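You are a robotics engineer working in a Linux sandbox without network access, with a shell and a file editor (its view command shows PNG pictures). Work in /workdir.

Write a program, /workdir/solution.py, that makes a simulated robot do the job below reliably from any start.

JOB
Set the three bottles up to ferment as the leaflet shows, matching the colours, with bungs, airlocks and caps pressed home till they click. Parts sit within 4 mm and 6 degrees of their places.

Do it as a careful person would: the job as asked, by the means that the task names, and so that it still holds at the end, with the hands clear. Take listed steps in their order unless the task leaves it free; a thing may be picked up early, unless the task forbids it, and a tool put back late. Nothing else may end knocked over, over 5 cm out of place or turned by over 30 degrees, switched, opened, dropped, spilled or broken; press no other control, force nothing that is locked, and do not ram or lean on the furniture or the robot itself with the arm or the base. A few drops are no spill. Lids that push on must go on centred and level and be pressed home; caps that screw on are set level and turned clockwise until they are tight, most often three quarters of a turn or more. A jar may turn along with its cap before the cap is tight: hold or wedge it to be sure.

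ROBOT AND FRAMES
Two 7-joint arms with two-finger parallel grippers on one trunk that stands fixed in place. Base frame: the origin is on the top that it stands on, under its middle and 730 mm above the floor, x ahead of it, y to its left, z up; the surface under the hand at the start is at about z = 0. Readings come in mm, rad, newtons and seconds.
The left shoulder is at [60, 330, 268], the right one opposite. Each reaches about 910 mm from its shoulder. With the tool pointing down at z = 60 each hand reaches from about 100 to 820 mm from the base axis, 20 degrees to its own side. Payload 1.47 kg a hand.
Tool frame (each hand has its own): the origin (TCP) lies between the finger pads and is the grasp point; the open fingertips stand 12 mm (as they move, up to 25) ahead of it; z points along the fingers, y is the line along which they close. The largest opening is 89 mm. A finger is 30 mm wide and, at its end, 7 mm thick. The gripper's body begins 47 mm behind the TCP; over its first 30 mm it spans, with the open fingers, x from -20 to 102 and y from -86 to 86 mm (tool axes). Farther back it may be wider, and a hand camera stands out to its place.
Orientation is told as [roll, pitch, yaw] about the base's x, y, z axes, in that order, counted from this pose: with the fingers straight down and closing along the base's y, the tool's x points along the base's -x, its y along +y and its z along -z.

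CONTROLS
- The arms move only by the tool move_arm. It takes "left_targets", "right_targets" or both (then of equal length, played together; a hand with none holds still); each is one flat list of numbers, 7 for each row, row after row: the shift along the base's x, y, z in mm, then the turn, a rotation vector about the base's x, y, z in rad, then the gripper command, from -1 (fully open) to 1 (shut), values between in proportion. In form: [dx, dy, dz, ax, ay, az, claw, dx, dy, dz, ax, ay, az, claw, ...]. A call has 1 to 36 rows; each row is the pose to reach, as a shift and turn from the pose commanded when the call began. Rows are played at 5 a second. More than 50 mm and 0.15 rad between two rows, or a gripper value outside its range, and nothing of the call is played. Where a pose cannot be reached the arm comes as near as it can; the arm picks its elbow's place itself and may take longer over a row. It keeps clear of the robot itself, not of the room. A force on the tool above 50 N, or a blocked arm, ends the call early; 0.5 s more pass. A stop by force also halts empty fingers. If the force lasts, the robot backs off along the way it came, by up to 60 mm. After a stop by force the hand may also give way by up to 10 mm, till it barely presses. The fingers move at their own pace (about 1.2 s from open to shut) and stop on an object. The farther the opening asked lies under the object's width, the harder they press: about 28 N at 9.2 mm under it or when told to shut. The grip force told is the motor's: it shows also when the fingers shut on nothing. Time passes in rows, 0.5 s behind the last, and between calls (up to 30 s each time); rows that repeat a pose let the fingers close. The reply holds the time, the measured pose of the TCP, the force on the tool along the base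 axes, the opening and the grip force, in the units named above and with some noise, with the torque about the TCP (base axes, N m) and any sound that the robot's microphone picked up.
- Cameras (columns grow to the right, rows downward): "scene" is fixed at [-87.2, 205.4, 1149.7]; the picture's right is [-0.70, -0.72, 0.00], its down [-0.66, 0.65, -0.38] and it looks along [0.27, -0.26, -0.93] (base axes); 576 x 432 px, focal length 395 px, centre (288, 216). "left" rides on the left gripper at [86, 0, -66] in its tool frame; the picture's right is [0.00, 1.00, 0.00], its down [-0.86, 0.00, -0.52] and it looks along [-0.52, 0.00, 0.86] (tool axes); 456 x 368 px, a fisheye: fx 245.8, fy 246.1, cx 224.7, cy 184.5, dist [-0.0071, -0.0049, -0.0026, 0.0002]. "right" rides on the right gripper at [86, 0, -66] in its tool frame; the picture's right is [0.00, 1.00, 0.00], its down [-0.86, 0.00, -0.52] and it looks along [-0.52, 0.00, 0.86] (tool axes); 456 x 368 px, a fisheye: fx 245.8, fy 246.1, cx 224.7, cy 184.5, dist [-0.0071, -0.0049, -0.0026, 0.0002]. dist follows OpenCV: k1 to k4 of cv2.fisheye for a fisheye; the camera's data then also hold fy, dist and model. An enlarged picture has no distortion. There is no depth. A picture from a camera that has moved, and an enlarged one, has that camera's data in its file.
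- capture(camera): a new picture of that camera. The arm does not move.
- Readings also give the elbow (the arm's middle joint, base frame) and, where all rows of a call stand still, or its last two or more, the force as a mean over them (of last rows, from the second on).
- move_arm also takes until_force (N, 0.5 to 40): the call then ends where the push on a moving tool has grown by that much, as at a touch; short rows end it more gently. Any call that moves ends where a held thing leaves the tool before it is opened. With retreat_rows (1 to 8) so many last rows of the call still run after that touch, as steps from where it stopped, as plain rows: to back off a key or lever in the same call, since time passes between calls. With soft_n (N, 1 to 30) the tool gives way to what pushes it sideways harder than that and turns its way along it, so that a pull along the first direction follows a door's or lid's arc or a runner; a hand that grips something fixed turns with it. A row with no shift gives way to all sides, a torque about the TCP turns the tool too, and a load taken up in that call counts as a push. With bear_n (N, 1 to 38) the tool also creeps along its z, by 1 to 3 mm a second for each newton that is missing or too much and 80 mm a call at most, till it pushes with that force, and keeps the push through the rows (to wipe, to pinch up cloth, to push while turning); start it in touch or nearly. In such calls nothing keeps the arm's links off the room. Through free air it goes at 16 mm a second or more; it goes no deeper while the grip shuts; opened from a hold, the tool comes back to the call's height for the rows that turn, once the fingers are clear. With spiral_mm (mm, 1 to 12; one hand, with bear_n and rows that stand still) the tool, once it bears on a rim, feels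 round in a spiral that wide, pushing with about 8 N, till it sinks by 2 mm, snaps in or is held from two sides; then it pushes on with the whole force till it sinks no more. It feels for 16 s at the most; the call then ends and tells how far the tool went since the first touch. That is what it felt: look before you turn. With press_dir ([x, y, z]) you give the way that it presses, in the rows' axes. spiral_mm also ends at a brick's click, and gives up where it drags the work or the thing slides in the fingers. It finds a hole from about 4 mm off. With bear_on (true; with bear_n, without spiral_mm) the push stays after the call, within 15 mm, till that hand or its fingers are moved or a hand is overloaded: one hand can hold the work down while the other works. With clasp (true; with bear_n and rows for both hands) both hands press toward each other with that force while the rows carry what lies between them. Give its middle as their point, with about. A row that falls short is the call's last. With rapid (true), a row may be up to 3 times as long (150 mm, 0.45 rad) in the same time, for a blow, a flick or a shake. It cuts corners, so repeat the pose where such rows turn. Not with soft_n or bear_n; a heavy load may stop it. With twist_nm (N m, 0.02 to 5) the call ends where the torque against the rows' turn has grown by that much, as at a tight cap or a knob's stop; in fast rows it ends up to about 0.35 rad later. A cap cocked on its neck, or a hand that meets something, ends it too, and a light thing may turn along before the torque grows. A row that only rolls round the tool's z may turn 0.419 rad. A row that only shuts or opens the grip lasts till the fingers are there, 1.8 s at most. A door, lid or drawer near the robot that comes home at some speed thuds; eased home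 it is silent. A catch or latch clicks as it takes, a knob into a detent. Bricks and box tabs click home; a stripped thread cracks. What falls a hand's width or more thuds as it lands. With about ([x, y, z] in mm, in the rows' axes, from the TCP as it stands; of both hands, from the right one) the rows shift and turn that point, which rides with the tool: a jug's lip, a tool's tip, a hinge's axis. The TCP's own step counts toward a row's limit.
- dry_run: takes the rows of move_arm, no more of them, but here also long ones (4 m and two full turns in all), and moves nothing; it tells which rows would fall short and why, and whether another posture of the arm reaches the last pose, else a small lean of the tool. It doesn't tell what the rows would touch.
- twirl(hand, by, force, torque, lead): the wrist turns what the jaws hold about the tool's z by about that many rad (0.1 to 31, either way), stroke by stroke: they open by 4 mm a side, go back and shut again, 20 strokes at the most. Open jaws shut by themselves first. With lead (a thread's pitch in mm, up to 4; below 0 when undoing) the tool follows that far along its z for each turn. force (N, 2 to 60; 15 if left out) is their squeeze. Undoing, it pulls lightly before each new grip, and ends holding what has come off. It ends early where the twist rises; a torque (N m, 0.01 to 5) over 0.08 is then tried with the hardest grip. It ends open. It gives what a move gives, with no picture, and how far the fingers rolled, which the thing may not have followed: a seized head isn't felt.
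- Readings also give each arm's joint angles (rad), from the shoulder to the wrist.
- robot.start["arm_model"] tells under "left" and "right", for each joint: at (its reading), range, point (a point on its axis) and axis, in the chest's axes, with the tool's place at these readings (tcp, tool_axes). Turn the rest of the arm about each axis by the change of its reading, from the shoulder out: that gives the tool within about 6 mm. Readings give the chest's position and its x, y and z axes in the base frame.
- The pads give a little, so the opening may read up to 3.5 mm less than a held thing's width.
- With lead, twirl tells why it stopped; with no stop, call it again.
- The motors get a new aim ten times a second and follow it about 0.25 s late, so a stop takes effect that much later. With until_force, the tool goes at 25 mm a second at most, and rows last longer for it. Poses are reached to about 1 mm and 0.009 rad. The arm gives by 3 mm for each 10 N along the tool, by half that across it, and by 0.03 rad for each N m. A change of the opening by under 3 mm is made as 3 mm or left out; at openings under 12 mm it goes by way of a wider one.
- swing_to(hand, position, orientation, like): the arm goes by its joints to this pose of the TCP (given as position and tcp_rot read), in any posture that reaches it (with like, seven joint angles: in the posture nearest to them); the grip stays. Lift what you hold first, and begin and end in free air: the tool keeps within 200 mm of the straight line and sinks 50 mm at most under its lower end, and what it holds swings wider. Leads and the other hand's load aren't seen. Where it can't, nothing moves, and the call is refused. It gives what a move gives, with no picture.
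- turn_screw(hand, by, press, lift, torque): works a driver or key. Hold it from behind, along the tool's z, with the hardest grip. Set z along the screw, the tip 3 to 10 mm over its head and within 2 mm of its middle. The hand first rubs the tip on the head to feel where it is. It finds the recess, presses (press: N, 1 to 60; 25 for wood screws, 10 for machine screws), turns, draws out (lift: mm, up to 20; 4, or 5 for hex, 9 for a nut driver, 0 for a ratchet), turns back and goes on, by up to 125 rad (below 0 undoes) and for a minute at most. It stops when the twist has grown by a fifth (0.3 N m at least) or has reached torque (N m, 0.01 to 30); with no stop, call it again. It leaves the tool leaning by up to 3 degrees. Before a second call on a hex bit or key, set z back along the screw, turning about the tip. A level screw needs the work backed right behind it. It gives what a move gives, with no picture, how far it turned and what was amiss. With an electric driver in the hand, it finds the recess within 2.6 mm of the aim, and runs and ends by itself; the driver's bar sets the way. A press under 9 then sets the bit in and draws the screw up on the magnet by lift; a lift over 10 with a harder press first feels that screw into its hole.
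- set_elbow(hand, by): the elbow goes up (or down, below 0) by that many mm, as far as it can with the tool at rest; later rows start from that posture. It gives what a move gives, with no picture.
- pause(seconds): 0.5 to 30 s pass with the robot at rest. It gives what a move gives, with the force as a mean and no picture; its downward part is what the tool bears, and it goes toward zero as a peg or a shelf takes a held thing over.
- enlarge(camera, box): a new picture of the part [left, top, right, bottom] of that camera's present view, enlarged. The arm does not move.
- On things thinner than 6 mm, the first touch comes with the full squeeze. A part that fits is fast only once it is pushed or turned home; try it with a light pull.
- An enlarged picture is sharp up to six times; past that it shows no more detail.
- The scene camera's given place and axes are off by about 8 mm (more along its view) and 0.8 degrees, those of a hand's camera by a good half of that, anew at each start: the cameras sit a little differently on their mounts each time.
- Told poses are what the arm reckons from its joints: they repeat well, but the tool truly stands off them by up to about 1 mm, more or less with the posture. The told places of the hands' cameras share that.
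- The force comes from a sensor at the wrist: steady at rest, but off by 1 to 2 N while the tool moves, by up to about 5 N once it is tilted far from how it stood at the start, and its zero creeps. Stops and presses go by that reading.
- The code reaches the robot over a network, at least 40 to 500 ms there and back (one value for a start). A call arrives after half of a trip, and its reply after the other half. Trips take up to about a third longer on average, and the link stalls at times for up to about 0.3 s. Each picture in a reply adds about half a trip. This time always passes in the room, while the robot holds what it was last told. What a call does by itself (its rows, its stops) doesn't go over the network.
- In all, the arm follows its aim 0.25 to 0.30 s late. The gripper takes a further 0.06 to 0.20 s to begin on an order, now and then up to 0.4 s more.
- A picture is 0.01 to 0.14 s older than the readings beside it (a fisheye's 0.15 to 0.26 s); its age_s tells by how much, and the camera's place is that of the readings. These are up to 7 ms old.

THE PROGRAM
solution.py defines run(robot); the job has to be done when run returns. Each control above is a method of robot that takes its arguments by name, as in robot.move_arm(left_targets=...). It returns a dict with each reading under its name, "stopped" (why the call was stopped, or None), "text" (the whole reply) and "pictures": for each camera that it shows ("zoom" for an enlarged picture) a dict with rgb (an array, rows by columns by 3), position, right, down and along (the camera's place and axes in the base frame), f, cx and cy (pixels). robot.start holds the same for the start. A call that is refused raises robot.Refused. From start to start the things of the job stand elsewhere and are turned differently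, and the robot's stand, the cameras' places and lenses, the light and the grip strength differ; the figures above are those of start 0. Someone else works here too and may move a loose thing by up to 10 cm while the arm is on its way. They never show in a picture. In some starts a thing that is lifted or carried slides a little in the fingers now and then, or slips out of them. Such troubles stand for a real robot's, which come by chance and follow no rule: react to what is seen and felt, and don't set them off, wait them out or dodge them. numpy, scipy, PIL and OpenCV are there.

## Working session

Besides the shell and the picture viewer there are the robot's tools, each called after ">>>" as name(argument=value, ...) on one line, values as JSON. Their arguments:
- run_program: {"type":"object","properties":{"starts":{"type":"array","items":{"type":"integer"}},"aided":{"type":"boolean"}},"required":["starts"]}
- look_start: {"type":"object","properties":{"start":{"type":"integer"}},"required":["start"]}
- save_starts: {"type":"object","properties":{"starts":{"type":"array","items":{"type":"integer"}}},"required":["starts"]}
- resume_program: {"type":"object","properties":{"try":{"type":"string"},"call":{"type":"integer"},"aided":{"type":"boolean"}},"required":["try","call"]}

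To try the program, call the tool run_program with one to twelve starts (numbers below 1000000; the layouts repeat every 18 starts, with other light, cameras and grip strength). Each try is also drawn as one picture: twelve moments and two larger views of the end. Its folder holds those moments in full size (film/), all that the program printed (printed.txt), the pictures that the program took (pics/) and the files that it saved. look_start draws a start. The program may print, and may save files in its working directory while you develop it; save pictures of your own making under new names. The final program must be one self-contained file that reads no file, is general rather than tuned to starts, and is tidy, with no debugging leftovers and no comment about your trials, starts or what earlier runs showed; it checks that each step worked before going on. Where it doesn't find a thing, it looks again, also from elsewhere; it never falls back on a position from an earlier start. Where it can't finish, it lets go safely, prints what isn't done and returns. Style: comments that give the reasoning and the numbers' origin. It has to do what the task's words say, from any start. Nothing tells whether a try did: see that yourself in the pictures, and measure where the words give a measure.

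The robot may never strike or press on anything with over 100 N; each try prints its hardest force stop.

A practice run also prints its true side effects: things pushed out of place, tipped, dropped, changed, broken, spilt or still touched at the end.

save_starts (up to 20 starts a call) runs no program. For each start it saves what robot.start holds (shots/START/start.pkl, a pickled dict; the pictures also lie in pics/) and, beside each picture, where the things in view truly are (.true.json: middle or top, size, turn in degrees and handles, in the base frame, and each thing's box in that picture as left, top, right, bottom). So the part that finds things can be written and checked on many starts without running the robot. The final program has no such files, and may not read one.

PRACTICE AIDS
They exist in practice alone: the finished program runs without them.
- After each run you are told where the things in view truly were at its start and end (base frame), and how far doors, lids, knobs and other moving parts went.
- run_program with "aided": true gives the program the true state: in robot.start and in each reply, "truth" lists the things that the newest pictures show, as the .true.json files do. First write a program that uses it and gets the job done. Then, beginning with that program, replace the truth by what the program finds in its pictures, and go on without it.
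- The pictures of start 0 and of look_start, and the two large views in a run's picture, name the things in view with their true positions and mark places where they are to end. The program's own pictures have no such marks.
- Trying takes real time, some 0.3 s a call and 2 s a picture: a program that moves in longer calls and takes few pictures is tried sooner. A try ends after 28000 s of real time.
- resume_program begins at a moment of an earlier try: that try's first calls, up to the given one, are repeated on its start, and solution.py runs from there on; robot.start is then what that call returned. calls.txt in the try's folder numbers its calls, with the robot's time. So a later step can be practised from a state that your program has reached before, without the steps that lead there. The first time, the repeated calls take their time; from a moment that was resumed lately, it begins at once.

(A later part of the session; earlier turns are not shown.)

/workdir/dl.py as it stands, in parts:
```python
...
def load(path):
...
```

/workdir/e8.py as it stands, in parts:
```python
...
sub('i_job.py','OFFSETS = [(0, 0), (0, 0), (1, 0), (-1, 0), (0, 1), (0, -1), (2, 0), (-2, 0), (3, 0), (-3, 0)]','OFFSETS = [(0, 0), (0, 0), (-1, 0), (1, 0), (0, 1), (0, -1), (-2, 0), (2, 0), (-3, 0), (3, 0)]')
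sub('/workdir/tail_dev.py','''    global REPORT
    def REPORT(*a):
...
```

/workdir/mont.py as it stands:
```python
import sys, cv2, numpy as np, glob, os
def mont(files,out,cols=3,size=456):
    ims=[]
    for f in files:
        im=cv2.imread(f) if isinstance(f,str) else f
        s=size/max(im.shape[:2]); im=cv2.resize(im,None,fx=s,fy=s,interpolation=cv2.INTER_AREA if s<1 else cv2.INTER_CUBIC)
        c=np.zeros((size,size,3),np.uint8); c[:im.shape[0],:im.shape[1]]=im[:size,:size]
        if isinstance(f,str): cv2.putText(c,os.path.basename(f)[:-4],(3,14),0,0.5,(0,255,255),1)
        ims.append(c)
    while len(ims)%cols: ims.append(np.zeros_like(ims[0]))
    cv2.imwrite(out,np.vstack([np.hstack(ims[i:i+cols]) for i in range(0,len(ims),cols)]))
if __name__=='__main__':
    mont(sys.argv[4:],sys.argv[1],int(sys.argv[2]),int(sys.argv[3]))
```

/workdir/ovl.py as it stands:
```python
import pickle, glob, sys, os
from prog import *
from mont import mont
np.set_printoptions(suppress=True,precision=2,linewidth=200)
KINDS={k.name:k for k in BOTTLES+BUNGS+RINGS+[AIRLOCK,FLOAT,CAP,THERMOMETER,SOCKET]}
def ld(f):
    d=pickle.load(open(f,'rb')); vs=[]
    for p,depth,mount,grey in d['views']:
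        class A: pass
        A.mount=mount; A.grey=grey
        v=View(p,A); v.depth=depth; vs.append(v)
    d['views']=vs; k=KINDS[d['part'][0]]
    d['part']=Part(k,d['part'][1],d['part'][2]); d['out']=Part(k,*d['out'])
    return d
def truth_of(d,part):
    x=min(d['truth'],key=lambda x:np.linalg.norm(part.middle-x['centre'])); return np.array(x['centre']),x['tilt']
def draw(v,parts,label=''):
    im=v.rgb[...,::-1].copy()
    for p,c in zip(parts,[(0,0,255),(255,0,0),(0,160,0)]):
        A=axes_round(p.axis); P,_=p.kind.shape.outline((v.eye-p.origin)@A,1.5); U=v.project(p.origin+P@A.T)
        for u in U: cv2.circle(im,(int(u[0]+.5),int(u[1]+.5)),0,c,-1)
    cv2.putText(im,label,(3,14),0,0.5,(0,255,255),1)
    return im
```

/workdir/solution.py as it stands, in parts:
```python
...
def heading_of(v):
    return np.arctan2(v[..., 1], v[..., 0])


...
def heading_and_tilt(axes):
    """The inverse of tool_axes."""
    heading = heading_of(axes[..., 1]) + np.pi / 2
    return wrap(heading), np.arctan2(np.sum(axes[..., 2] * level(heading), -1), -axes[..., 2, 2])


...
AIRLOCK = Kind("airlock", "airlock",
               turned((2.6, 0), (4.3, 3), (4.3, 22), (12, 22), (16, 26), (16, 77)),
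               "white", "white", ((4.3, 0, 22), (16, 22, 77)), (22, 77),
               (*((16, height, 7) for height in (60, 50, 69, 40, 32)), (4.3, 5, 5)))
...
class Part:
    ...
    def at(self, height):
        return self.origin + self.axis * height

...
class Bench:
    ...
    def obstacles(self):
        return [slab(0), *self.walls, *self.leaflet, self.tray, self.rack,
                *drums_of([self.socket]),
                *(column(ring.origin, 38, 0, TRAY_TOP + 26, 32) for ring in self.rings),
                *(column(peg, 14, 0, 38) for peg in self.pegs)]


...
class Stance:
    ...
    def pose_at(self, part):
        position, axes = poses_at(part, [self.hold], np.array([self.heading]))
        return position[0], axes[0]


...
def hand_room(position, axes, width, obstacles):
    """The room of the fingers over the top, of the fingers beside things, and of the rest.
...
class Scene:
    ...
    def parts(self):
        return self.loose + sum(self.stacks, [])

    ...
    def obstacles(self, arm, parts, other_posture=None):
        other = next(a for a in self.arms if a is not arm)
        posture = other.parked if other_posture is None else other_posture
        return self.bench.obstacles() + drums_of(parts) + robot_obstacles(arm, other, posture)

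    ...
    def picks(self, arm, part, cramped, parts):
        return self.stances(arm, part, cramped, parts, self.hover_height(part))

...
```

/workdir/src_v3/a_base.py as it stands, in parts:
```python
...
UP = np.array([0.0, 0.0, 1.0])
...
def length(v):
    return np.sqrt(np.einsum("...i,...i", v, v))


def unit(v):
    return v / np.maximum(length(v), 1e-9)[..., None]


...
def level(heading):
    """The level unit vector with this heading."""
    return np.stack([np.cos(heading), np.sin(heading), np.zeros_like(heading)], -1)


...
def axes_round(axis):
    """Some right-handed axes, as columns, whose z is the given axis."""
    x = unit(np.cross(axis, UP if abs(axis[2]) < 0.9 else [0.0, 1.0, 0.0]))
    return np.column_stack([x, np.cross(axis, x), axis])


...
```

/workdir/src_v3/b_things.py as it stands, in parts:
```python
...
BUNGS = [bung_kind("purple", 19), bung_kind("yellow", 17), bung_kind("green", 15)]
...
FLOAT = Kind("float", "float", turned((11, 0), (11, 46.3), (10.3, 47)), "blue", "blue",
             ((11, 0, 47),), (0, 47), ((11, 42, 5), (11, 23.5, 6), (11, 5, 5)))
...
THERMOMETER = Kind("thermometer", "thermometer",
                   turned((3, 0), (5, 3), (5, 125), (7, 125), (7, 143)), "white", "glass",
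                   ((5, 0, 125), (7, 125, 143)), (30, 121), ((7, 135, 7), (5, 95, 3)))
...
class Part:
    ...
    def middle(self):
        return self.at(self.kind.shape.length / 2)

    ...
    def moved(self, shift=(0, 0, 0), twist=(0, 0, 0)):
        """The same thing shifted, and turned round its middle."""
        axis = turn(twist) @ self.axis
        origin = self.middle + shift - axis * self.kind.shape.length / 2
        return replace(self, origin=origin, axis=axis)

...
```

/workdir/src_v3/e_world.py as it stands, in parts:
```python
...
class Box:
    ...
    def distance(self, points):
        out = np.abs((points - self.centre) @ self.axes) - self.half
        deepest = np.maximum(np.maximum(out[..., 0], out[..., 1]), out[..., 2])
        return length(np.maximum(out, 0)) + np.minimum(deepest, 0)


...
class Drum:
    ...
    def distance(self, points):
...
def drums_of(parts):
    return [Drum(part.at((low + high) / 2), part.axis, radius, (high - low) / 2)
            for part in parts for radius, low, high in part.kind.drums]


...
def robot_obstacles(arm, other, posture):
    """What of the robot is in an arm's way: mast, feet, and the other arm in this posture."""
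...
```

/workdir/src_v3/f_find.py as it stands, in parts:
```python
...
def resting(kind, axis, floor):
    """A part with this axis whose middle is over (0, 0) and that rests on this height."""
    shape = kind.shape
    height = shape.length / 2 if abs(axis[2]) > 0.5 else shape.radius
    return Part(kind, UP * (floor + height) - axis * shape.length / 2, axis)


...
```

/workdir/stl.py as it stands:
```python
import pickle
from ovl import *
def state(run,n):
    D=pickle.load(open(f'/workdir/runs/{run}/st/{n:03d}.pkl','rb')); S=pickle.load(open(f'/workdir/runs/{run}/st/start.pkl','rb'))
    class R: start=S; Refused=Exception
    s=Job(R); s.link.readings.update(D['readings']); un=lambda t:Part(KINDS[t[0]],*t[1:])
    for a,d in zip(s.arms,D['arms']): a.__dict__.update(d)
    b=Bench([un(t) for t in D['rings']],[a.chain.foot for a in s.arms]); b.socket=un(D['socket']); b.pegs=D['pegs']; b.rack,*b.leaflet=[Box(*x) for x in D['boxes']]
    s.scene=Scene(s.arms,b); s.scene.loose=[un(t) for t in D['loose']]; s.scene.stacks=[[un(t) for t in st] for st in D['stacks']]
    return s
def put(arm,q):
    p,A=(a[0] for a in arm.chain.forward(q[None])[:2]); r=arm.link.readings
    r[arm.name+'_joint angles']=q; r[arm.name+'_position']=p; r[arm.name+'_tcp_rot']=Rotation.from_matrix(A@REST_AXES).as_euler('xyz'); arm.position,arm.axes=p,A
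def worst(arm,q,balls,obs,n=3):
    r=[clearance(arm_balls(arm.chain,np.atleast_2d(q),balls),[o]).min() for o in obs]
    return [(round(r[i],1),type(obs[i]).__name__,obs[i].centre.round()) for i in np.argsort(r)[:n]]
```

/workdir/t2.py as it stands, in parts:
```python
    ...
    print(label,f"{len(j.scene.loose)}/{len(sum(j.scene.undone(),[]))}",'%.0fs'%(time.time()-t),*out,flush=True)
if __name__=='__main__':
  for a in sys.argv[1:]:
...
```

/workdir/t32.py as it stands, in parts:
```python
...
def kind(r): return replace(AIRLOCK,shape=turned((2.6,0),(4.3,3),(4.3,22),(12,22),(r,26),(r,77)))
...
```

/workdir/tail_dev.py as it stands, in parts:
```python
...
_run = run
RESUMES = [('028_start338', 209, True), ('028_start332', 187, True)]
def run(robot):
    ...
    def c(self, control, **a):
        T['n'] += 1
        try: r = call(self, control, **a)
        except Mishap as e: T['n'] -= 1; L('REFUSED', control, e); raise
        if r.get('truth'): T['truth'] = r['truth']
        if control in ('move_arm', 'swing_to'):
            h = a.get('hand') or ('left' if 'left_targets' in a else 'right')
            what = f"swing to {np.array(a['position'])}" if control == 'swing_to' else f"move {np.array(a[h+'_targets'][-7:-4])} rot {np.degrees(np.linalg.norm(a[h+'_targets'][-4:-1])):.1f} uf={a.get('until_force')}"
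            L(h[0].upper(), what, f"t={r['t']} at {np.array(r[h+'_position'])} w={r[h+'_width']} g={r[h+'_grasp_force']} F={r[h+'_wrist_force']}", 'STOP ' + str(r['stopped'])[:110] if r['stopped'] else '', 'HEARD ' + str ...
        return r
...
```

```bash
cd /workdir && sed -n 373,395p runs/033_start364/log.txt | cut -c1-230; cat > t48.py <<'E'
from stl import *
np.set_printoptions(suppress=True, precision=1, linewidth=200)
import sys
j=state(sys.argv[1],int(sys.argv[2])); S=j.scene; B=S.bench
p=[p for p in S.loose if p.kind is AIRLOCK][0]
print(p.middle,p.axis*100,'leaflet',B.leaflet[1].centre,np.degrees(heading_of(B.leaflet[1].axes[:,0])))
for h in (0,22,77): print(h,(p.at(h)-B.leaflet[1].centre)@B.leaflet[1].axes)
others=[o for o in S.parts() if o is not p]
for c in range(3):
  for a in j.arms:
    for hold,st in S.picks(a,p,c,others).items():
        pos,ax=st.pose_at(p)
        print(c,a.name,hold.endwise,hold.contact,round(np.degrees(hold.lean)),hold.part.origin,round(st.cost,1),np.degrees(heading_and_tilt(ax)).round(),hand_room(pos[None],ax[None],hold.width,S.obstacles(a,others))[:,0])
E
OMP_NUM_THREADS=1 python3 t48.py 033_start364 324
python3 - <<'E'
s=open('/workdir/tail_dev.py').read()
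s=s.replace("        T['n'] += 1\n","        T['n'] += 1\n        if T['n'] == STOP_AT: raise KeyboardInterrupt('enough')\n",1).replace("RESUMES = [","STOP_AT = -1\nRESUMES = [",1)
open('/workdir/tail_dev.py','w').write(s)
open('/workdir/tail_stop.py','w').write("STOP_AT = 450\n")
E
cat build.py; python3 build.py tail_dev.py tail_stop.py; tail -n 3 solution.py | cut -c1-150
```

```text
[324] == next_move 18s right airlock [ 427.2 -396.6   16. ] -> None [470.  30.  16.] cost 12.9 head/tilt [array([-178.,    0.]), array([-178.,    0.])] contact 38.5 hc 6.0
[325] R move [0. 0. 0.] rot 0.0 uf=None t=488.4 at [ 264.4 -473.5  480. ] w=85.7 g=0.0 F=[-0.3, 0.7, 0.2]  
[326] L swing to [485.9 163.8 354.9] t=490.7 at [486.  162.  353.9] w=14.4 g=0.1 F=[-0.7, -0.2, -0.4]  
[327] L swing to [455.  468.5 402.4] t=493.1 at [455.5 467.6 402.5] w=14.4 g=0.0 F=[-0.8, -0.2, -0.1]  
[328] L swing to [250. 659. 450.] t=494.7 at [249.5 658.2 449.6] w=14.4 g=0.0 F=[-0.7, -0.2, -0.3]  
[329] R swing to [ 420.2 -396.8  122. ] t=498.8 at [ 420.1 -396.9  121.8] w=85.7 g=0.1 F=[0.1, 0.8, 0.2]  
[330] R move [0. 0. 0.] rot 0.0 uf=None t=499.6 at [ 420.2 -397.   122.1] w=85.7 g=0.1 F=[-0.2, 1.0, 0.1]  
[331]   FIT review cap sup 0.94 d=[ 0.4  1.5 -0. ] dang=0.0 o=[ 394.4 -294.8   -0. ] tilt=0.0 
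[331]   FIT review airlock sup 0.61 d=[-0.9 -0.5 -0. ] dang=1.7 o=[ 428.7 -435.6   16. ] tilt=90.0 
[331]   FIT review airlock sup 0.63 d=[-0.2 -0.6 -1.8] dang=4.4 o=[ 428.1 -435.6   17.2] tilt=94.4 
[332] R move [ -0.9  -0.8 -52. ] rot 1.7 uf=None t=501.2 at [ 419.  -397.2   70.2] w=85.7 g=0.1 F=[0.0, 0.8, 0.3]  
[333]   FIT fetch airlock sup 0.84 d=[-0.1  0.   0.2] dang=0.2 o=[ 428.7 -435.6   16.2] tilt=90.0 
[333]   FIT fetch airlock sup 0.86 d=[-0.5 -0.1  0.9] dang=0.8 o=[ 428.1 -435.7   17.4] tilt=90.8 
[333]   FIT fetch airlock sup 0.84 d=[ 0.  -0.   0.2] dang=0.0 o=[ 428.7 -435.6   16.2] tilt=90.0 
[333]   FIT fetch airlock sup 0.86 d=[-0.4 -0.1  0.7] dang=0.9 o=[ 428.1 -435.7   17.4] tilt=90.8 
[333]   FIT fetch airlock sup 0.72 d=[ 0.  -0.   0.1] dang=0.1 o=[ 428.7 -435.6   16.1] tilt=90.0 
[333]   FIT fetch airlock sup 0.73 d=[-0.1 -0.1  0.3] dang=0.8 o=[ 428.3 -435.7   16.9] tilt=90.7 
[334] R move [ -0.1  -0.  -44.5] rot 0.1 uf=6 t=503.9 at [ 419.2 -397.4   25.6] w=85.7 g=0.0 F=[0.2, 0.9, 0.4]  
[335] R move [0. 0. 0.] rot 0.0 uf=None t=505.3 at [ 418.5 -397.2   25.4] w=76.7 g=23.2 F=[-0.1, 1.3, 0.6]  
[336] R move [ 0.   0.  96.5] rot 0.0 uf=None t=507.1 at [ 419.2 -397.7  122.2] w=76.7 g=23.5 F=[-0.1, 1.0, -0.1]  
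[337]   FIT measure_load airlock sup 0.94 d=[-0.1 -0.4  0.4] dang=0.0 o=[ 429.3 -435.9  113.1] tilt=89.7 
[337] == fetch 25s True
[338] R swing to [ 419.3 -397.5  330. ] t=509.0 at [ 419.  -397.7  329.7] w=76.7 g=23.6 F=[0.1, 0.8, -0.2]  
[ 427.2 -396.6   16. ] [-3.2 99.9  0. ] leaflet [ 536.4 -352.1    4. ] -1.5129805449000449
0 [-105.7  -85.8   12. ]
22 [-107.   -63.8   12. ]
77 [-110.2   -8.9   12. ]
1 right True 38.5 -15 [ -7.  -38.5   9.4] 6.2 [-178.  -15.] [3.4 1.6 2.6]
1 right True 38.5 0 [ -7.  -38.5   9.4] 5.9 [-178.    0.] [8.  1.6 3.6]
import sys,glob
s=''.join(open(f).read() for f in sorted(glob.glob('/workdir/src/*.py'))).rstrip()+'\n'
open('/workdir/prog.py','w').write(s)
if len(sys.argv)>1 and sys.argv[1]!='final': s+=''.join('\n\n'+open(f).read() for f in sys.argv[1:])
if len(sys.argv)>1: open('/workdir/solution.py','w').write(s)


STOP_AT = 450
```

>>> run_program(starts=[436])

```text
start 436: the program did not end by itself; ended at 724 s after 452 calls; force stops 0; side effects: none; picture: runs/037_start436/film.png
truly, at the start (base frame, mm): plum wine bottle middle [190.0, 403.0, 75.0], turned 1.0 degrees; airlock float middle [49.0, 101.0, 24.0], turned -137.0 degrees; cider bottle middle [464.0, 193.0, 75.0], turned 132.0 degrees; airlock float middle [161.0, 124.0, 24.0], turned 58.0 degrees; gooseberry wine bottle middle [406.0, 87.0, 75.0], turned 43.0 degrees; airlock float middle [177.0, -316.0, 24.0], turned 162.0 degrees; thermometer middle [320.0, -430.0, 84.0], turned -86.0 degrees; purple bung middle [114.0, 209.0, 15.0], turned -46.0 degrees; airlock middle [394.0, -27.0, 16.0], turned -12.0 degrees; dust cap middle [77.0, -216.0, 8.0], turned 125.0 degrees; yellow bung middle [107.0, 35.0, 15.0], turned 23.0 degrees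; airlock middle [149.0, -236.0, 16.0], turned -38.0 degrees; dust cap middle [222.0, -456.0, 8.0], turned -68.0 degrees; green bung middle [183.0, 38.0, 15.0], turned -97.0 degrees; airlock middle [427.0, -397.0, 16.0], turned -176.0 degrees; dust cap middle [395.0, -295.0, 8.0], turned -169.0 degrees
truly, at the end (base frame, mm): plum wine bottle middle [290.0, 105.0, 93.0], turned -14.0 degrees; airlock float middle [49.0, 101.0, 24.0], turned -137.0 degrees; cider bottle middle [290.0, 0.0, 93.0], turned 132.0 degrees; airlock float middle [161.0, 124.0, 24.0], turned 58.0 degrees; gooseberry wine bottle middle [290.0, -106.0, 93.0], turned 43.0 degrees; airlock float middle [177.0, -316.0, 24.0], turned 162.0 degrees; thermometer middle [320.0, -430.0, 84.0], turned -86.0 degrees; purple bung middle [290.0, 105.0, 169.0], turned 158.0 degrees; airlock middle [290.0, 105.0, 201.0], turned -57.0 degrees; dust cap middle [77.0, -216.0, 8.0], turned 125.0 degrees; yellow bung middle [290.0, 0.0, 169.0], turned 38.0 degrees; airlock middle [290.0, -106.0, 201.0], turned 80.0 degrees; dust cap middle [222.0, -456.0, 8.0], turned -68.0 degrees; green bung middle [290.0, -106.0, 169.0], turned -158.0 degrees; airlock middle [427.0, -397.0, 16.0], turned -176.0 degrees; dust cap middle [395.0, -295.0, 8.0], turned -169.0 degrees
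taking the gooseberry bottle to the green ring
taking the cider bottle to the yellow ring
taking the plum bottle to the purple ring
taking the green bung to the green ring
taking the yellow bung to the yellow ring
taking the purple bung to the purple ring
taking the airlock to the purple ring
taking the airlock to the green ring
taking the airlock aside
no way was found to fetch the airlock
taking the airlock aside
no way was found to fetch the airlock
taking the airlock aside
the airlock lies otherwise than it seemed
no way was found to fetch the airlock
not done: taking the airlock to the yellow ring; taking the float to the purple ring; taking the float to the yellow ring; taking the float to the green ring; taking the cap to the purple ring; taking the cap to the yellow ring; taking the cap to the green ring; taking the thermometer to the socket
Traceback (most recent call last):
  File "solution.py", line 2494, in run
    try: _run(robot)
         ~~~~^^^^^^^
  File "solution.py", line 2384, in run
    job.work()
    ~~~~~~~~^^
  File "solution.py", line 2352, in work
    self.survey((mishaps + 1) % 3 - 1)
    ~~~~~~~~~~~^^^^^^^^^^^^^^^^^^^^^^^
  File "solution.py", line 2443, in g
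    try: r = m(self, *a, **k)
             ~^^^^^^^^^^^^^^^
  File "solution.py", line 1948, in survey
    views += self.sweep(arm, shift)
             ~~~~~~~~~~^^^^^^^^^^^^
  File "solution.py", line 2463, in sweep
    views = sw(s, arm, shift)
  File "solution.py", line 1887, in sweep
    self.travel(arm, self.polar_posture(arm, np.add(pose, np.multiply(shift, ELSEWHERE))))
    ~~~~~~~~~~~^^^^^^^^^^^^^^^^^^^^^^^^^^^^^^^^^^^^^^^^^^^^^^^^^^^^^^^^^^^^^^^^^^^^^^^^^^^
  File "solution.py", line 1856, in travel
    arm.swing(q)
    ~~~~~~~~~^^^
  File "solution.py", line 837, in swing
    reply = self.link.call("swing_to", hand=self.name, position=position.tolist(),
  File "solution.py", line 2404, in c
    if T['n'] == STOP_AT: raise KeyboardInterrupt('enough')
                          ^^^^^^^^^^^^^^^^^^^^^^^^^^^^^^^^^
KeyboardInterrupt: enough
```

```bash
cd /workdir; python3 build.py final; grep -n -E "== (next_move|survey|fetch)|MISHAP" runs/037_start436/log.txt | tail -n 12 | cut -c1-200; grep -n "FIT" runs/037_start436/log.txt | grep -i airlock | tail -n 40 | cut -c1-150; ls runs/037_start436/st | tr '\n' ' '
```

```text
340:[298] == fetch 25s True
364:[316] == next_move 17s right airlock [ 428.7 -395.3   16.3] -> None [470.  30.  16.] cost 13.0 head/tilt [array([-177.,    0.]), array([-178.,    0.])] contact 38.5 hc 6.0
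382:[326] == fetch 19s False
383:[326] MISHAP in next_move no way was found to fetch the airlock
422:[377] == survey 56s float[ 177.  -316.3   23.6]/0 float[ 49.1 100.4  23.4]/0 float[160.3 124.6  23.4]/0 cap[ 222.2 -455.4    7.6]/0 cap[  77.3 -216.2    7.7]/0 cap[ 395.4 -294.1    7.7]/0 thermome
423:[377] == next_move 20s right airlock [ 428.9 -395.3   16. ] -> None [470.  30.  16.] cost 15.9 head/tilt [array([-178.,    0.]), array([-178.,    0.])] contact 38.5 hc 6.0
439:[385] == fetch 20s False
440:[385] MISHAP in next_move no way was found to fetch the airlock
477:[434] == survey 53s float[ 177.2 -316.3   23.7]/0 float[ 48.5 100.5  23.2]/0 float[160.1 124.7  23.4]/0 cap[  76.8 -216.4    7.5]/0 cap[ 395.1 -293.8    7.5]/0 cap[ 222.5 -455.5    7.7]/0 thermome
478:[434] == next_move 16s right airlock [ 428.3 -373.6   15.8] -> None [545. -45.  16.] cost 12.3 head/tilt [array([-176.,    0.]), array([69.,  0.])] contact 38.5 hc 6.0
492:[442] == fetch 20s False
493:[442] MISHAP in next_move no way was found to fetch the airlock
288:[264]   FIT fetch airlock sup 0.90 d=[-0.4  0.2  0.1] dang=0.4 o=[384.5 -63.6  16.1] tilt=90.0 
289:[264]   FIT fetch airlock sup 0.91 d=[-0.3  0.4  0.3] dang=0.5 o=[384.6 -63.3  16.5] tilt=90.2 
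293:[268]   FIT measure_load airlock sup 0.95 d=[ 0.7 -0.1  0.3] dang=0.3 o=[385.1 -63.6 112.9] tilt=90.3 
298:[272]   FIT measure_load airlock sup 0.96 d=[-0.2  0.6  0.1] dang=0.2 o=[290.8 105.3 256.6] tilt=0.7 
301:[274]   FIT measure_load airlock sup 0.98 d=[ 0.2 -0.  -0.2] dang=0.0 o=[291.  105.6 196.1] tilt=0.7 
308:[279]   FIT check_placed airlock sup 0.97 d=[ 0.1  0.3 -0. ] dang=0.0 o=[290.7 105.8 163. ] tilt=0.0 
327:[292]   FIT review airlock sup 0.98 d=[-0.2  0.2 -0. ] dang=0.8 o=[ 124.  -265.9   16. ] tilt=90.0 
328:[292]   FIT review airlock sup 0.99 d=[-0.6 -0.3 -0.5] dang=1.7 o=[ 123.7 -266.3   16.3] tilt=91.5 
330:[294]   FIT fetch airlock sup 0.95 d=[0.4 0.1 0.1] dang=0.2 o=[ 124.5 -265.8   16.1] tilt=90.0 
331:[294]   FIT fetch airlock sup 0.94 d=[ 0.2 -0.2  0.3] dang=1.5 o=[ 124.3 -266.1   17.2] tilt=91.5 
332:[294]   FIT fetch airlock sup 0.95 d=[0.  0.  0.1] dang=0.0 o=[ 124.5 -265.8   16.1] tilt=90.0 
333:[294]   FIT fetch airlock sup 0.94 d=[-0.2 -0.2  0.2] dang=1.5 o=[ 124.3 -266.1   17.2] tilt=91.5 
334:[294]   FIT fetch airlock sup 0.96 d=[-0.3 -0.1  0. ] dang=0.2 o=[ 124.2 -265.9   16. ] tilt=90.0 
335:[294]   FIT fetch airlock sup 0.97 d=[-0.4 -0.2 -0.1] dang=1.1 o=[ 124.1 -266.    16.7] tilt=91.1 
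339:[298]   FIT measure_load airlock sup 0.85 d=[0.1 0.  0.1] dang=0.3 o=[ 124.9 -266.2  107.4] tilt=90.3 
344:[302]   FIT measure_load airlock sup 0.97 d=[-0.3 -0.2  0.5] dang=0.3 o=[ 290.9 -106.6  273.2] tilt=0.3 
347:[304]   FIT measure_load airlock sup 0.97 d=[ 0.2 -0.1  0. ] dang=0.1 o=[ 290.2 -105.1  196.4] tilt=0.4 
354:[309]   FIT check_placed airlock sup 0.94 d=[-0.1 -0.4  0.1] dang=0.0 o=[ 290.6 -106.5  163.1] tilt=0.0 
372:[323]   FIT review airlock sup 0.60 d=[-1.7 -0.9 -0. ] dang=1.5 o=[ 429.9 -434.6   16. ] tilt=90.0 
373:[323]   FIT review airlock sup 0.61 d=[-1.4 -1.  -0.9] dang=2.0 o=[ 429.7 -434.7   16.7] tilt=91.9 
375:[325]   FIT fetch airlock sup 0.82 d=[-0.7  0.4  0. ] dang=0.1 o=[ 429.3 -434.3   16. ] tilt=90.0 
376:[325]   FIT fetch airlock sup 0.84 d=[-0.8  0.3  0.3] dang=0.7 o=[ 428.9 -434.3   16.7] tilt=90.6 
377:[325]   FIT fetch airlock sup 0.82 d=[-0.   0.   0.1] dang=0.0 o=[ 429.3 -434.3   16.1] tilt=90.0 
378:[325]   FIT fetch airlock sup 0.84 d=[-0.1 -0.1  0.2] dang=0.7 o=[ 428.9 -434.3   16.7] tilt=90.6 
379:[325]   FIT fetch airlock sup 0.70 d=[ 0.4 -0.2 -0.1] dang=0.2 o=[ 429.8 -434.4   15.9] tilt=90.0 
380:[325]   FIT fetch airlock sup 0.70 d=[ 0.8 -0.3 -0.7] dang=1.3 o=[ 429.7 -434.6   16.1] tilt=91.1 
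429:[382]   FIT review airlock sup 0.60 d=[-1.7 -0.7  0. ] dang=2.0 o=[ 429.9 -434.5   16. ] tilt=90.0 
430:[382]   FIT review airlock sup 0.60 d=[-1.7 -0.8  0.1] dang=2.0 o=[ 429.9 -434.5   16.2] tilt=90.1 
432:[384]   FIT fetch airlock sup 0.81 d=[-0.2 -0.2  0.1] dang=0.2 o=[ 429.8 -434.6   16.1] tilt=90.0 
433:[384]   FIT fetch airlock sup 0.84 d=[-0.5 -0.3  0.6] dang=0.6 o=[ 429.3 -434.8   17.1] tilt=90.6 
434:[384]   FIT fetch airlock sup 0.81 d=[-0.  -0.   0.1] dang=0.0 o=[ 429.8 -434.6   16.1] tilt=90.0 
435:[384]   FIT fetch airlock sup 0.84 d=[-0.3 -0.1  0.5] dang=0.7 o=[ 429.3 -434.8   17. ] tilt=90.6 
436:[384]   FIT fetch airlock sup 0.71 d=[0.1 0.1 0.1] dang=0.0 o=[ 429.9 -434.6   16.1] tilt=90.0 
437:[384]   FIT fetch airlock sup 0.72 d=[-0.   0.   0.2] dang=0.7 o=[ 429.6 -434.7   16.8] tilt=90.7 
484:[439]   FIT review airlock sup 0.40 d=[-3.1 -0.  -0.1] dang=0.4 o=[ 422.3 -335.2   15.9] tilt=90.0 
485:[439]   FIT review airlock sup 0.31 d=[-0.9  0.2  2.3] dang=1.6 o=[ 423.8 -335.1   17.5] tilt=89.2 
487:[441]   FIT fetch airlock sup 0.57 d=[-0.   0.5 -0. ] dang=0.1 o=[ 422.4 -334.7   16. ] tilt=90.0 
488:[441]   FIT fetch airlock sup 0.64 d=[-0.6  1.   0.7] dang=5.6 o=[ 419.6 -334.5   19.7] tilt=94.6 
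489:[441]   FIT fetch airlock sup 0.80 d=[-0.  -0.   0.1] dang=0.0 o=[ 429.6 -434.3   16.1] tilt=90.0 
490:[441]   FIT fetch airlock sup 0.84 d=[-0.5 -0.2  0.8] dang=1.4 o=[ 428.8 -434.5   17.8] tilt=91.2 
109.pkl 129.pkl 152.pkl 174.pkl 201.pkl 205.pkl 225.pkl 229.pkl 252.pkl 257.pkl 279.pkl 284.pkl 309.pkl 316.pkl 326.pkl 377.pkl 385.pkl 434.pkl 442.pkl start.pkl sweep356.pkl sweep377.pkl sweep414.pkl sweep434.pkl 
```

```bash
cd /workdir && OMP_NUM_THREADS=1 python3 t48.py 037_start436 316;  OMP_NUM_THREADS=1 python3 t48.py 037_start436 326; cat > t49.py <<'E'
from stl import *
import glob
np.set_printoptions(suppress=True, precision=2, linewidth=200)
for r in sorted(glob.glob('runs/0[2-3]*_start*')):
    f=sorted(glob.glob(r+'/st/[0-9]*.pkl'))
    if not f: continue
    D=pickle.load(open(f[0],'rb')); c,h,A=D['boxes'][2]
    print(int(r.split('start')[1])%18, r[5:], c[:2]-96*A[:2,0], round(np.degrees(heading_of(A[:,0])),2), 'ring', D['rings'][1][1][:2])
E
python3 t49.py | sort -n | cut -c1-120
```

```text
[ 428.7 -395.3   16.3] [-4.8 99.9 -0. ] leaflet [ 538.1 -350.7    4. ] -1.0941982302992077
0 [-105.9  -85.1   12.3]
22 [-107.4  -63.2   12.3]
77 [-111.1   -8.3   12.3]
1 right True 38.5 -15 [ -7.  -38.5   9.4] 6.2 [-177.  -15.] [3.6 1.9 1.9]
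1 right True 38.5 0 [ -7.  -38.5   9.4] 6.0 [-177.    0.] [8.3 1.8 2.6]
[ 426.7 -396.    15.9] [-8.  99.7 -0. ] leaflet [ 538.1 -350.7    4. ] -1.0941982302992077
0 [-106.7  -85.8   11.9]
22 [-108.8  -63.9   11.9]
77 [-114.3   -9.1   11.9]
0 020_start0 [ 473.71 -277.17] -7.75 ring [340.42 -50.33]
0 024_start306 [ 475.38 -275.34] -7.48 ring [340.64 -49.94]
0 030_start342 [ 475.26 -276.04] -7.27 ring [339.94 -50.07]
1 026_start325 [ 552.05 -147.31] 1.47 ring [389.08  99.97]
1 033_start361 [ 553.49 -147.81] 1.4 ring [389.81  99.7 ]
2 020_start200 [ 546.77 -305.81] 3.19 ring [391.28  -0.31]
2 027_start344 [ 546.78 -305.29] 3.27 ring [389.51  -0.17]
2 033_start362 [ 548.25 -302.54] 3.57 ring [389.88   0.27]
3 024_start309 [549.73 -93.78] 4.72 ring [389.4  200.63]
3 026_start327 [549.54 -93.81] 4.68 ring [389.91 199.88]
3 033_start363 [549.65 -94.38] 4.76 ring [389.71 199.77]
4 020_start202 [ 440.97 -350.64] -1.67 ring [290.53  -0.44]
4 027_start346 [ 439.52 -350.61] -1.26 ring [288.87  -0.45]
4 033_start364 [ 440.41 -349.6 ] -1.51 ring [289.96   0.03]
4 037_start436 [ 442.11 -348.88] -1.09 ring [289.72   0.1 ]
5 026_start329 [ 560.05 -291.7 ] -2.44 ring [389.23  -0.31]
5 034_start365 [ 560.5  -293.09] -2.66 ring [390.15  -0.18]
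6 024_start312 [ 548.63 -190.78] 2.5 ring [389.74 100.06]
6 026_start330 [ 548.46 -189.48] 2.3 ring [389.57 100.39]
6 030_start348 [ 548.73 -189.99] 2.49 ring [390.18 100.46]
7 020_start205 [ 569.25 -244.78] -0.16 ring [389.76   0.14]
7 025_start313 [ 568.76 -244.38] -0.23 ring [390.15   0.18]
7 028_start331 [ 569.01 -244.15] -0.05 ring [389.5  -0. ]
7 034_start367 [ 569.05 -243.06] -0.04 ring [389.72   0.51]
8 024_start314 [ 514.26 -368.3 ] -2.31 ring [389.64 -49.64]
8 028_start332 [ 516.21 -367.83] -1.85 ring [388.93 -49.57]
8 030_start350 [ 515.86 -369.16] -2.04 ring [389.45 -49.96]
9 026_start333 [ 466.76 -105.84] -0.55 ring [290.06 149.6 ]
9 034_start369 [ 465.46 -105.52] -0.67 ring [289.8  149.78]
10 027_start334 [ 517.56 -137.17] 0.89 ring [389.25 201.09]
10 034_start370 [ 517.09 -138.86] 0.82 ring [389.79 198.96]
11 027_start335 [ 565.87 -222.87] -0.74 ring [389.97  99.86]
11 034_start371 [ 565.82 -223.6 ] -0.66 ring [390.21 100.04]
12 021_start300 [ 549.28 -128.73] 2.96 ring [390.51 200.03]
12 023_start300 [ 549.28 -128.73] 2.96 ring [390.04 199.73]
12 028_start336 [ 548.61 -127.57] 3.05 ring [389.32 200.35]
13 024_start301 [ 540.94 -307.72] 4.29 ring [389.86  -0.43]
13 025_start319 [ 542.81 -306.92] 4.69 ring [390.2    0.07]
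13 028_start337 [ 542.57 -307.12] 4.79 ring [389.76  -0.15]
14 025_start320 [ 537.24 -235.35] 2.14 ring [390.31  -0.41]
14 028_start338 [ 537.66 -234.68] 2.25 ring [390.23  -1.3 ]
14 029_start338 [ 537.66 -234.68] 2.25 ring [390.23  -1.3 ]
15 021_start303 [ 510.36 -210.43] 1.11 ring [340.68  49.65]
15 027_start339 [ 509.15 -208.38] 1.43 ring [339.4   50.27]
16 025_start322 [ 534.67 -316.17] -1.87 ring [389.65  -0.3 ]
16 033_start358 [ 534.48 -316.09] -1.99 ring [389.41  -0.27]
17 020_start215 [ 543.47 -255.41] -1.06 ring [390.44 100.21]
17 025_start323 [ 545.31 -256.02] -0.05 ring [390.59  98.98]
17 030_start341 [ 544.07 -255.43] -0.03 ring [389.69  99.06]
```

```bash
cd /workdir && nproc; free -g | head -2; ls shots | tr '\n' ' '; ls shots/1000 shots/1000/pics | tr '\n' ' '; python3 -c "
import json,glob
f=glob.glob('shots/1000/pics/*scene*.true.json')[0]; d=json.load(open(f)); print(str(d)[:700])"; cat dl.py | head -30; cat > t50.py <<'E'
from stl import *
import glob
# one real first state for each layout
FIRST={}
for r in sorted(glob.glob('/workdir/runs/0[2-3]*_start*')):
    f=sorted(glob.glob(r+'/st/[0-9]*.pkl'))
    if f and int(f[0][-7:-4])<130: FIRST.setdefault(int(r.split('start')[1])%18,[]).append((r.split('/')[-1],int(f[0][-7:-4])))
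if __name__=='__main__':
    im=np.full((3*330,6*420,3),255,np.uint8)
    for L in range(18):
        j=state(*FIRST[L][-1]); S=j.scene; B=S.bench
        X,Y=np.meshgrid(700-np.arange(330)*2.4,-np.arange(420)*3.1+650,indexing='ij'); P=np.dstack([X,Y,0*X+5])
        c=np.full((330,420,3),255,np.uint8)
        for o in B.obstacles()[1:]+robot_obstacles(j.left,j.right,j.right.parked)[:6]: c[o.distance(P)<0]=170
        for p in S.loose:
            col={'bottle':(0,140,0),'bung':(200,0,200),'airlock':(0,0,0),'float':(255,80,0),'cap':(0,0,255),'thermometer':(0,200,200)}[p.kind.family]
            for d in drums_of([p]): c[d.distance(np.dstack([X,Y,0*X+d.centre[2]]))<0]=col
        cv2.putText(c,str(L),(5,25),0,0.8,(0,0,255),2); c[-1]=0; c[:,-1]=0
        im[L//6*330:L//6*330+330,L%6*420:L%6*420+420]=c
    cv2.imwrite('v/layouts.png',cv2.resize(im,None,fx=0.78,fy=0.78,interpolation=cv2.INTER_AREA))
E
OMP_NUM_THREADS=1 python3 t50.py
```

```text
2
               total        used        free      shared  buff/cache   available
Mem:               3           0           3           0           0           3
0 1 10 1000 1001 1002 1003 1004 1005 1006 1007 1008 1009 1010 1011 1012 1013 1014 1015 1016 1017 1018 1019 11 12 13 14 15 16 17 2 3 4 5 6 7 8 9 shots/1000: pics start.pkl  shots/1000/pics: 000_left.json 000_left.png 000_left.true.json 000_right.json 000_right.png 000_right.true.json 000_scene.json 000_scene.png 000_scene.true.json {'time_s': 0.0, 'things': [{'name': 'plum wine bottle', 'centre': [484.0, 314.0, 75.0], 'size': [62.0, 62.0, 150.0], 'yaw': 108.0, 'tilt': 0, 'foot_top_z': [0.0, 150.0], 'box': [218, 155, 241, 195]}, {'name': 'airlock float', 'centre': [476.0, -23.0, 24.0], 'size': [22.0, 22.0, 47.0], 'yaw': 20.0, 'tilt': 0, 'foot_top_z': [0.0, 47.0], 'box': [323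, 194, 331, 207]}, {'name': 'cider bottle', 'centre': [289.0, 403.0, 75.0], 'size': [62.0, 62.0, 150.0], 'yaw': 167.0, 'tilt': 0, 'foot_top_z': [0.0, 150.0], 'box': [167, 201, 198, 240]}, {'name': 'airlock float', 'centre': [266.0, 206.0, 24.0], 'size': [22.0, 22.0, 47.0], 'yaw': -145.0, 'tilt': 0, 'foot_top_z': [0.0, 47.0], 'box': [241, 238, 250, 25
import pickle,glob,sys,time
from prog import *
from mont import mont
np.set_printoptions(suppress=True,precision=2,linewidth=200)
def load(path):
    D=pickle.load(open(path+'/data.pkl','rb'))
    class R:
        start={**D['start'],'pictures':{'left':None,'right':None}}; Refused=Exception
    j=Job(R); j.truth=D['truth']; j.views=[]; j.close={}
    for a in j.arms:
        a.mount=D['mount'][a.name]; a.grey=D['grey'][a.name]
        s,w,c=[[View(p,a,b) for p,b in vs] for vs in D['views'][a.name]]
        j.views+=s+w; j.close[a.name]=c; a.survey=s; a.cal=w
    return j
def circles(v,balls,im,col=(0,255,255),k=1):
    for b in balls:
        d=np.linalg.norm(b[:3]-v.eye)
        if d<b[3]+5: continue
        u=v.project(b[:3]); cv2.circle(im,(int(u[0]*k),int(u[1]*k)),int(k*v.focal[0]*np.arcsin(b[3]/d)),col,1)
RUNS=sorted(glob.glob('/workdir/runs/01[456]_start*'),key=lambda p:int(p.split('start')[-1])%18)
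def ortho(views,z,x0,x1,y0,y1,res,step=50,gain=110):
    X,Y=np.meshgrid(np.arange(x1,x0,-res),np.arange(y1,y0,-res),indexing='ij'); P=np.dstack([X,Y,0*X+z]); st=[]
    for v in views:
        u=v.project(P); c=sample(v.image,u); c[~(v.holds(u,3)&(u[...,1]<330 if v.bend else True))]=np.nan; c[c.max(-1)<0.3]=np.nan; st.append(c)
    return np.uint8(np.clip(np.nan_to_num(np.nanmedian(st,0))*gain,0,255))[...,::-1].copy()
import warnings; warnings.simplefilter('ignore')
```

View /workdir/v/layouts.png

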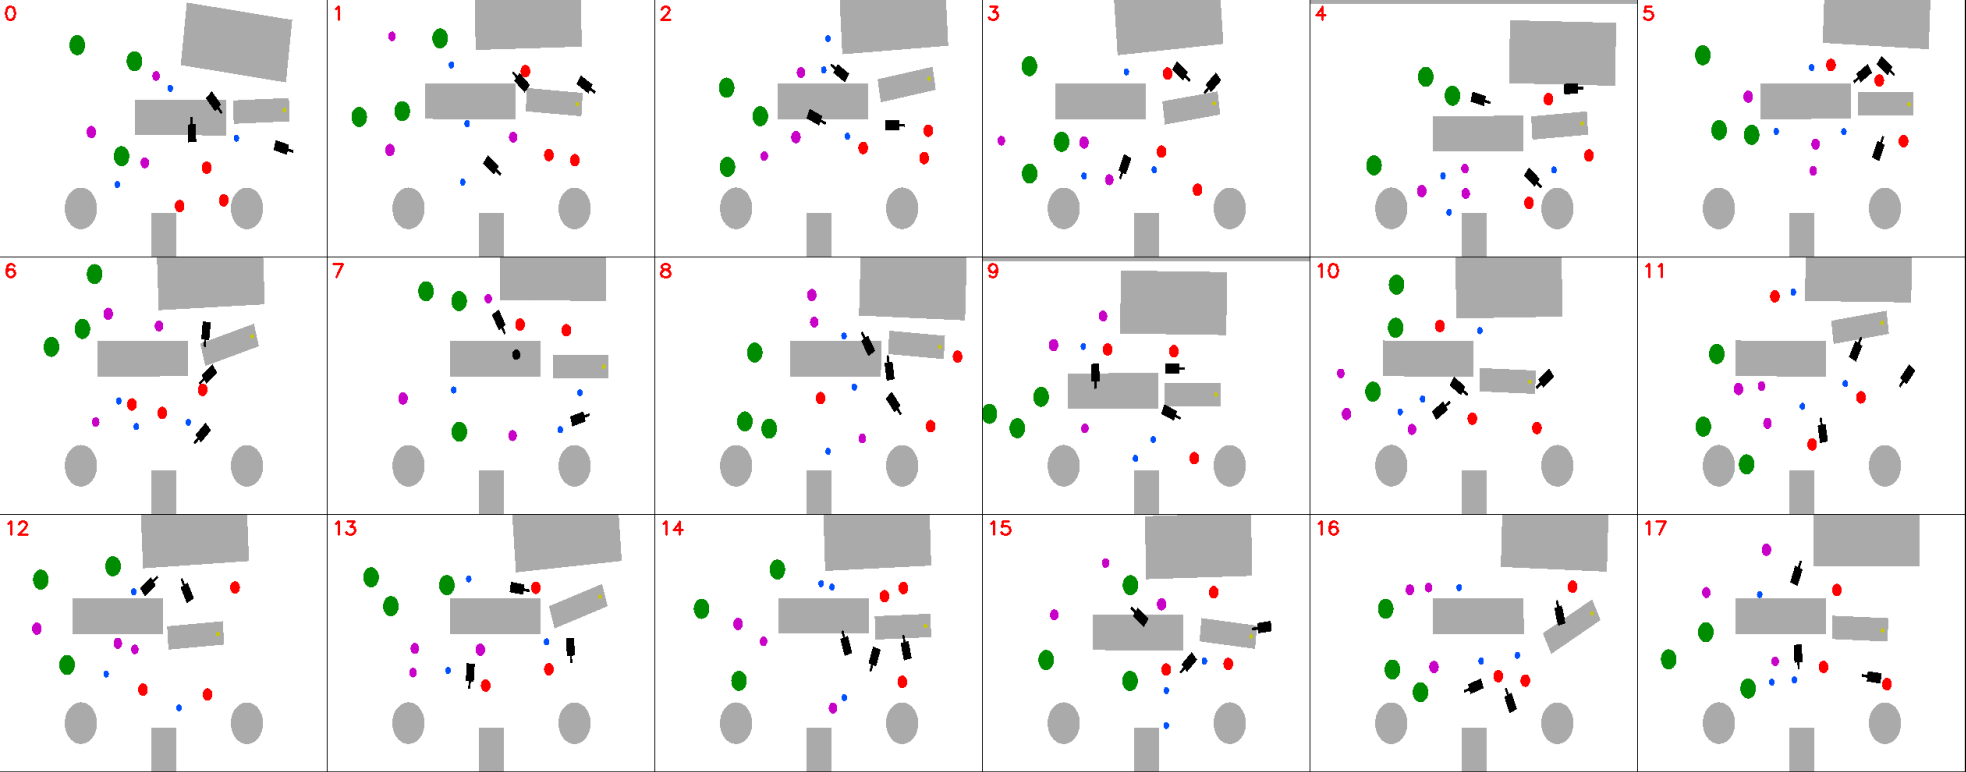

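```bash
cd /workdir && cat > t51.py <<'E'
# stress: one airlock at random, pushed out of fixed things till it touches
from t50 import *
import sys,time
np.set_printoptions(suppress=True, precision=1, linewidth=200)
def surface(part):
    A=axes_round(part.axis); out=[]
    for r,lo,hi in part.kind.drums:
        for h in np.linspace(lo,hi,int((hi-lo)/6)+2):
            out.append(part.at(h)+level(np.arange(24)*np.pi/12)*r@A.T)
    return np.vstack(out)
def fixed(j):
    B=j.scene.bench; o=B.obstacles()[3:]
    n=['board','base','prop','tray','rack','socket']+['ring']*3+['peg']*4+['mast','mast','footL','footL','footR','footR']
    return list(zip(n,o+robot_obstacles(j.left,j.right,j.right.parked)[:6]))
def drop(j,kind,rng,region,others=(),lying=True):
    B=j.scene.bench; F=fixed(j)+[(p.kind.family,d) for p in others for d in drums_of([p])]
    while True:
        place=np.array([rng.uniform(*region[0]),rng.uniform(*region[1]),0.]); h=rng.uniform(0,2*np.pi)
        floor=B.floor(place) if lying else 0
        if floor==12: continue
        p=resting(kind,level(h) if lying else UP,floor+0.05).moved(place); touch='-'
        if np.hypot(*(place-B.feet[0])[:2])<130 or np.hypot(*(place-B.feet[1])[:2])<130: continue
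        for it in range(45):
            P=surface(p); d=np.array([o.distance(P) for _,o in F]); k,m=np.unravel_index(d.argmin(),d.shape)
            if d[k,m]>-0.3: break
            touch=F[k][0]; g=np.array([F[k][1].distance(np.array([*(p.middle+e*0.1)[:2],P[m,2]]))-F[k][1].distance(np.array([*(p.middle-e*0.1)[:2],P[m,2]])) for e in np.eye(3)[:2]]+[0])
            if length(g)<1e-6: break
            g=unit(g); tq=np.cross(P[d[k]<-0.3].mean(0)-p.middle,g)[2]
            p=p.moved(g*1.0,UP*tq/1200*lying)
        if d[k,m]>-0.3 and B.floor(p.middle)==floor: return p,touch
def noisy(p,rng,s): return p.moved(rng.normal(0,s,3)*[1,1,0.3],UP*rng.normal(0,s/60))
if __name__=='__main__':
    kind={'a':AIRLOCK,'f':FLOAT,'b':BUNGS[0],'g':BUNGS[2]}[sys.argv[1]]
    for L in map(int,sys.argv[3:]):
        j=state(*FIRST[L][0]); S=j.scene; B=S.bench; rng=np.random.default_rng(L); th=[p for p in S.loose if p.kind is THERMOMETER]; n=0; res=[]; t=time.time()
        while n<int(sys.argv[2]):
            p,touch=drop(j,kind,rng,((110,B.middle[0]+170),(B.middle[1]-520,B.middle[1]+150)),th)
            if touch=='-' and rng.uniform()>0.1: continue
            n+=1; p=noisy(p,rng,1.3); S.loose=th+[p]; S.memo={}
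            lv=next((c for c in range(4 if hasattr(sys.modules['prog'],'SQUEEZED') else 3) if any(S.picks(a,p,c,th) for a in j.arms)),None)
            res.append(f'{touch}{lv}')
            if lv is None: print('  NOPICK',L,touch,p.middle,round(np.degrees(heading_of(p.axis))),flush=True)
        print(L,'%.0fs'%(time.time()-t),*sorted(res),flush=True)
E
export OMP_NUM_THREADS=1; (python3 t51.py a 25 0 2 4 6 8 10 12 14 16 > v/s51a.txt 2>&1 &) ; timeout 560 python3 t51.py a 25 1 3 5 7 9 11 13 15 17 > v/s51b.txt 2>&1; sleep 15; cat v/s51a.txt v/s51b.txt | cut -c1-220
```

```text
  NOPICK 0 ring [379.8 -91.1  34.3] 59
0 4s -0 -0 -0 base0 base0 board0 board1 rack0 rack0 rack0 rack0 rack1 rack1 ring0 ring1 ring1 ring1 ring1 ringNone tray0 tray0 tray0 tray0 tray0 tray1
2 2s -0 -0 -0 -0 -0 board0 board0 board0 board0 board1 board1 board1 board1 rack0 rack0 rack1 ring1 tray0 tray0 tray0 tray0 tray0 tray1 tray1 tray1
4 2s -0 -0 -0 base0 board0 board0 board1 board1 board1 rack0 rack1 rack1 rack1 ring0 ring0 ring1 tray0 tray0 tray0 tray0 tray0 tray0 tray0 tray0 tray1
  NOPICK 6 board [ 536.9 -321.4   15.9] 94
  NOPICK 6 ring [426.1 166.7  34.4] 49
6 2s -0 -0 -0 -0 -0 board0 board0 board1 boardNone peg0 rack0 rack0 rack0 rack0 rack0 ring1 ringNone tray0 tray0 tray0 tray0 tray0 tray0 tray1 tray1
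  NOPICK 8 board [ 560.6 -134.8   16.3] 28
  NOPICK 8 rack [ 493.4 -384.5   16.7] 110
  NOPICK 8 board [ 497.  -351.2   16.5] -114
8 2s -0 -0 -0 -0 -0 -0 board0 board0 board1 boardNone boardNone rack0 rack1 rack1 rackNone ring0 ring0 ring0 ring1 tray0 tray0 tray0 tray1 tray1 tray1
10 2s -0 -0 -0 base0 base0 board0 board0 board0 board0 board0 board0 board0 board1 board1 rack0 rack1 rack1 ring0 ring0 ring1 ring1 socket0 tray0 tray0 tray1
Traceback (most recent call last):
  File "/workdir/t51.py", line 35, in <module>
    j=state(*FIRST[L][0]); S=j.scene; B=S.bench; rng=np.random.default_rng(L); th=[p for p in S.loose if p.kind is THERMOMETER]; n=0; res=[]; t=time.time()
  File "/workdir/stl.py", line 4, in state
    D=pickle.load(open(f'/workdir/runs/{run}/st/{n:03d}.pkl','rb')); S=pickle.load(open(f'/workdir/runs/{run}/st/start.pkl','rb'))
                  ~~~~^^^^^^^^^^^^^^^^^^^^^^^^^^^^^^^^^^^^^^^^^^^^
FileNotFoundError: [Errno 2] No such file or directory: '/workdir/runs/023_start300/st/007.pkl'
  NOPICK 1 tray [ 405.  -116.3   16.5] -22
1 3s -0 -0 -0 -0 -0 -0 board0 board1 rack0 rack0 rack0 rack0 rack1 rack1 rack1 ring0 tray0 tray0 tray0 tray0 tray0 tray1 tray1 tray1 trayNone
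3 2s -0 -0 -0 base0 board0 board0 board0 board1 rack0 rack0 rack0 ring0 ring1 ring1 ring1 socket0 tray0 tray0 tray0 tray0 tray0 tray0 tray0 tray1 tray1
5 2s -0 -0 -0 -0 -1 -1 board0 board1 rack0 rack0 rack0 rack0 rack0 rack0 rack0 rack1 ring1 ring1 tray0 tray0 tray0 tray0 tray1 tray1 tray1
  NOPICK 7 tray [ 370.3 -217.8   15.6] -21
7 2s -0 -0 -0 -0 -0 -0 -0 -0 -0 -0 -0 rack0 rack0 rack0 ring0 ring0 ring1 tray0 tray0 tray0 tray0 tray1 tray1 tray1 trayNone
  NOPICK 9 rack [ 226.4 -275.1   15.4] -179
9 3s -0 -0 -0 -0 -0 board0 board1 board1 rack0 rack1 rack2 rackNone ring0 ring0 ring1 ring1 tray0 tray0 tray0 tray0 tray0 tray0 tray1 tray1 tray1
  NOPICK 11 rack [ 552.1 -321.6   16.9] 90
11 2s -0 -0 -0 -0 -0 -0 -0 -0 rack0 rack0 rack0 rack1 rackNone ring0 ring1 ring1 socket0 socket0 socket0 tray0 tray0 tray0 tray0 tray0 tray1
Traceback (most recent call last):
  File "/workdir/t51.py", line 35, in <module>
    j=state(*FIRST[L][0]); S=j.scene; B=S.bench; rng=np.random.default_rng(L); th=[p for p in S.loose if p.kind is THERMOMETER]; n=0; res=[]; t=time.time()
  File "/workdir/stl.py", line 4, in state
    D=pickle.load(open(f'/workdir/runs/{run}/st/{n:03d}.pkl','rb')); S=pickle.load(open(f'/workdir/runs/{run}/st/start.pkl','rb'))
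                  ~~~~^^^^^^^^^^^^^^^^^^^^^^^^^^^^^^^^^^^^^^^^^^^^
FileNotFoundError: [Errno 2] No such file or directory: '/workdir/runs/024_start301/st/003.pkl'
```

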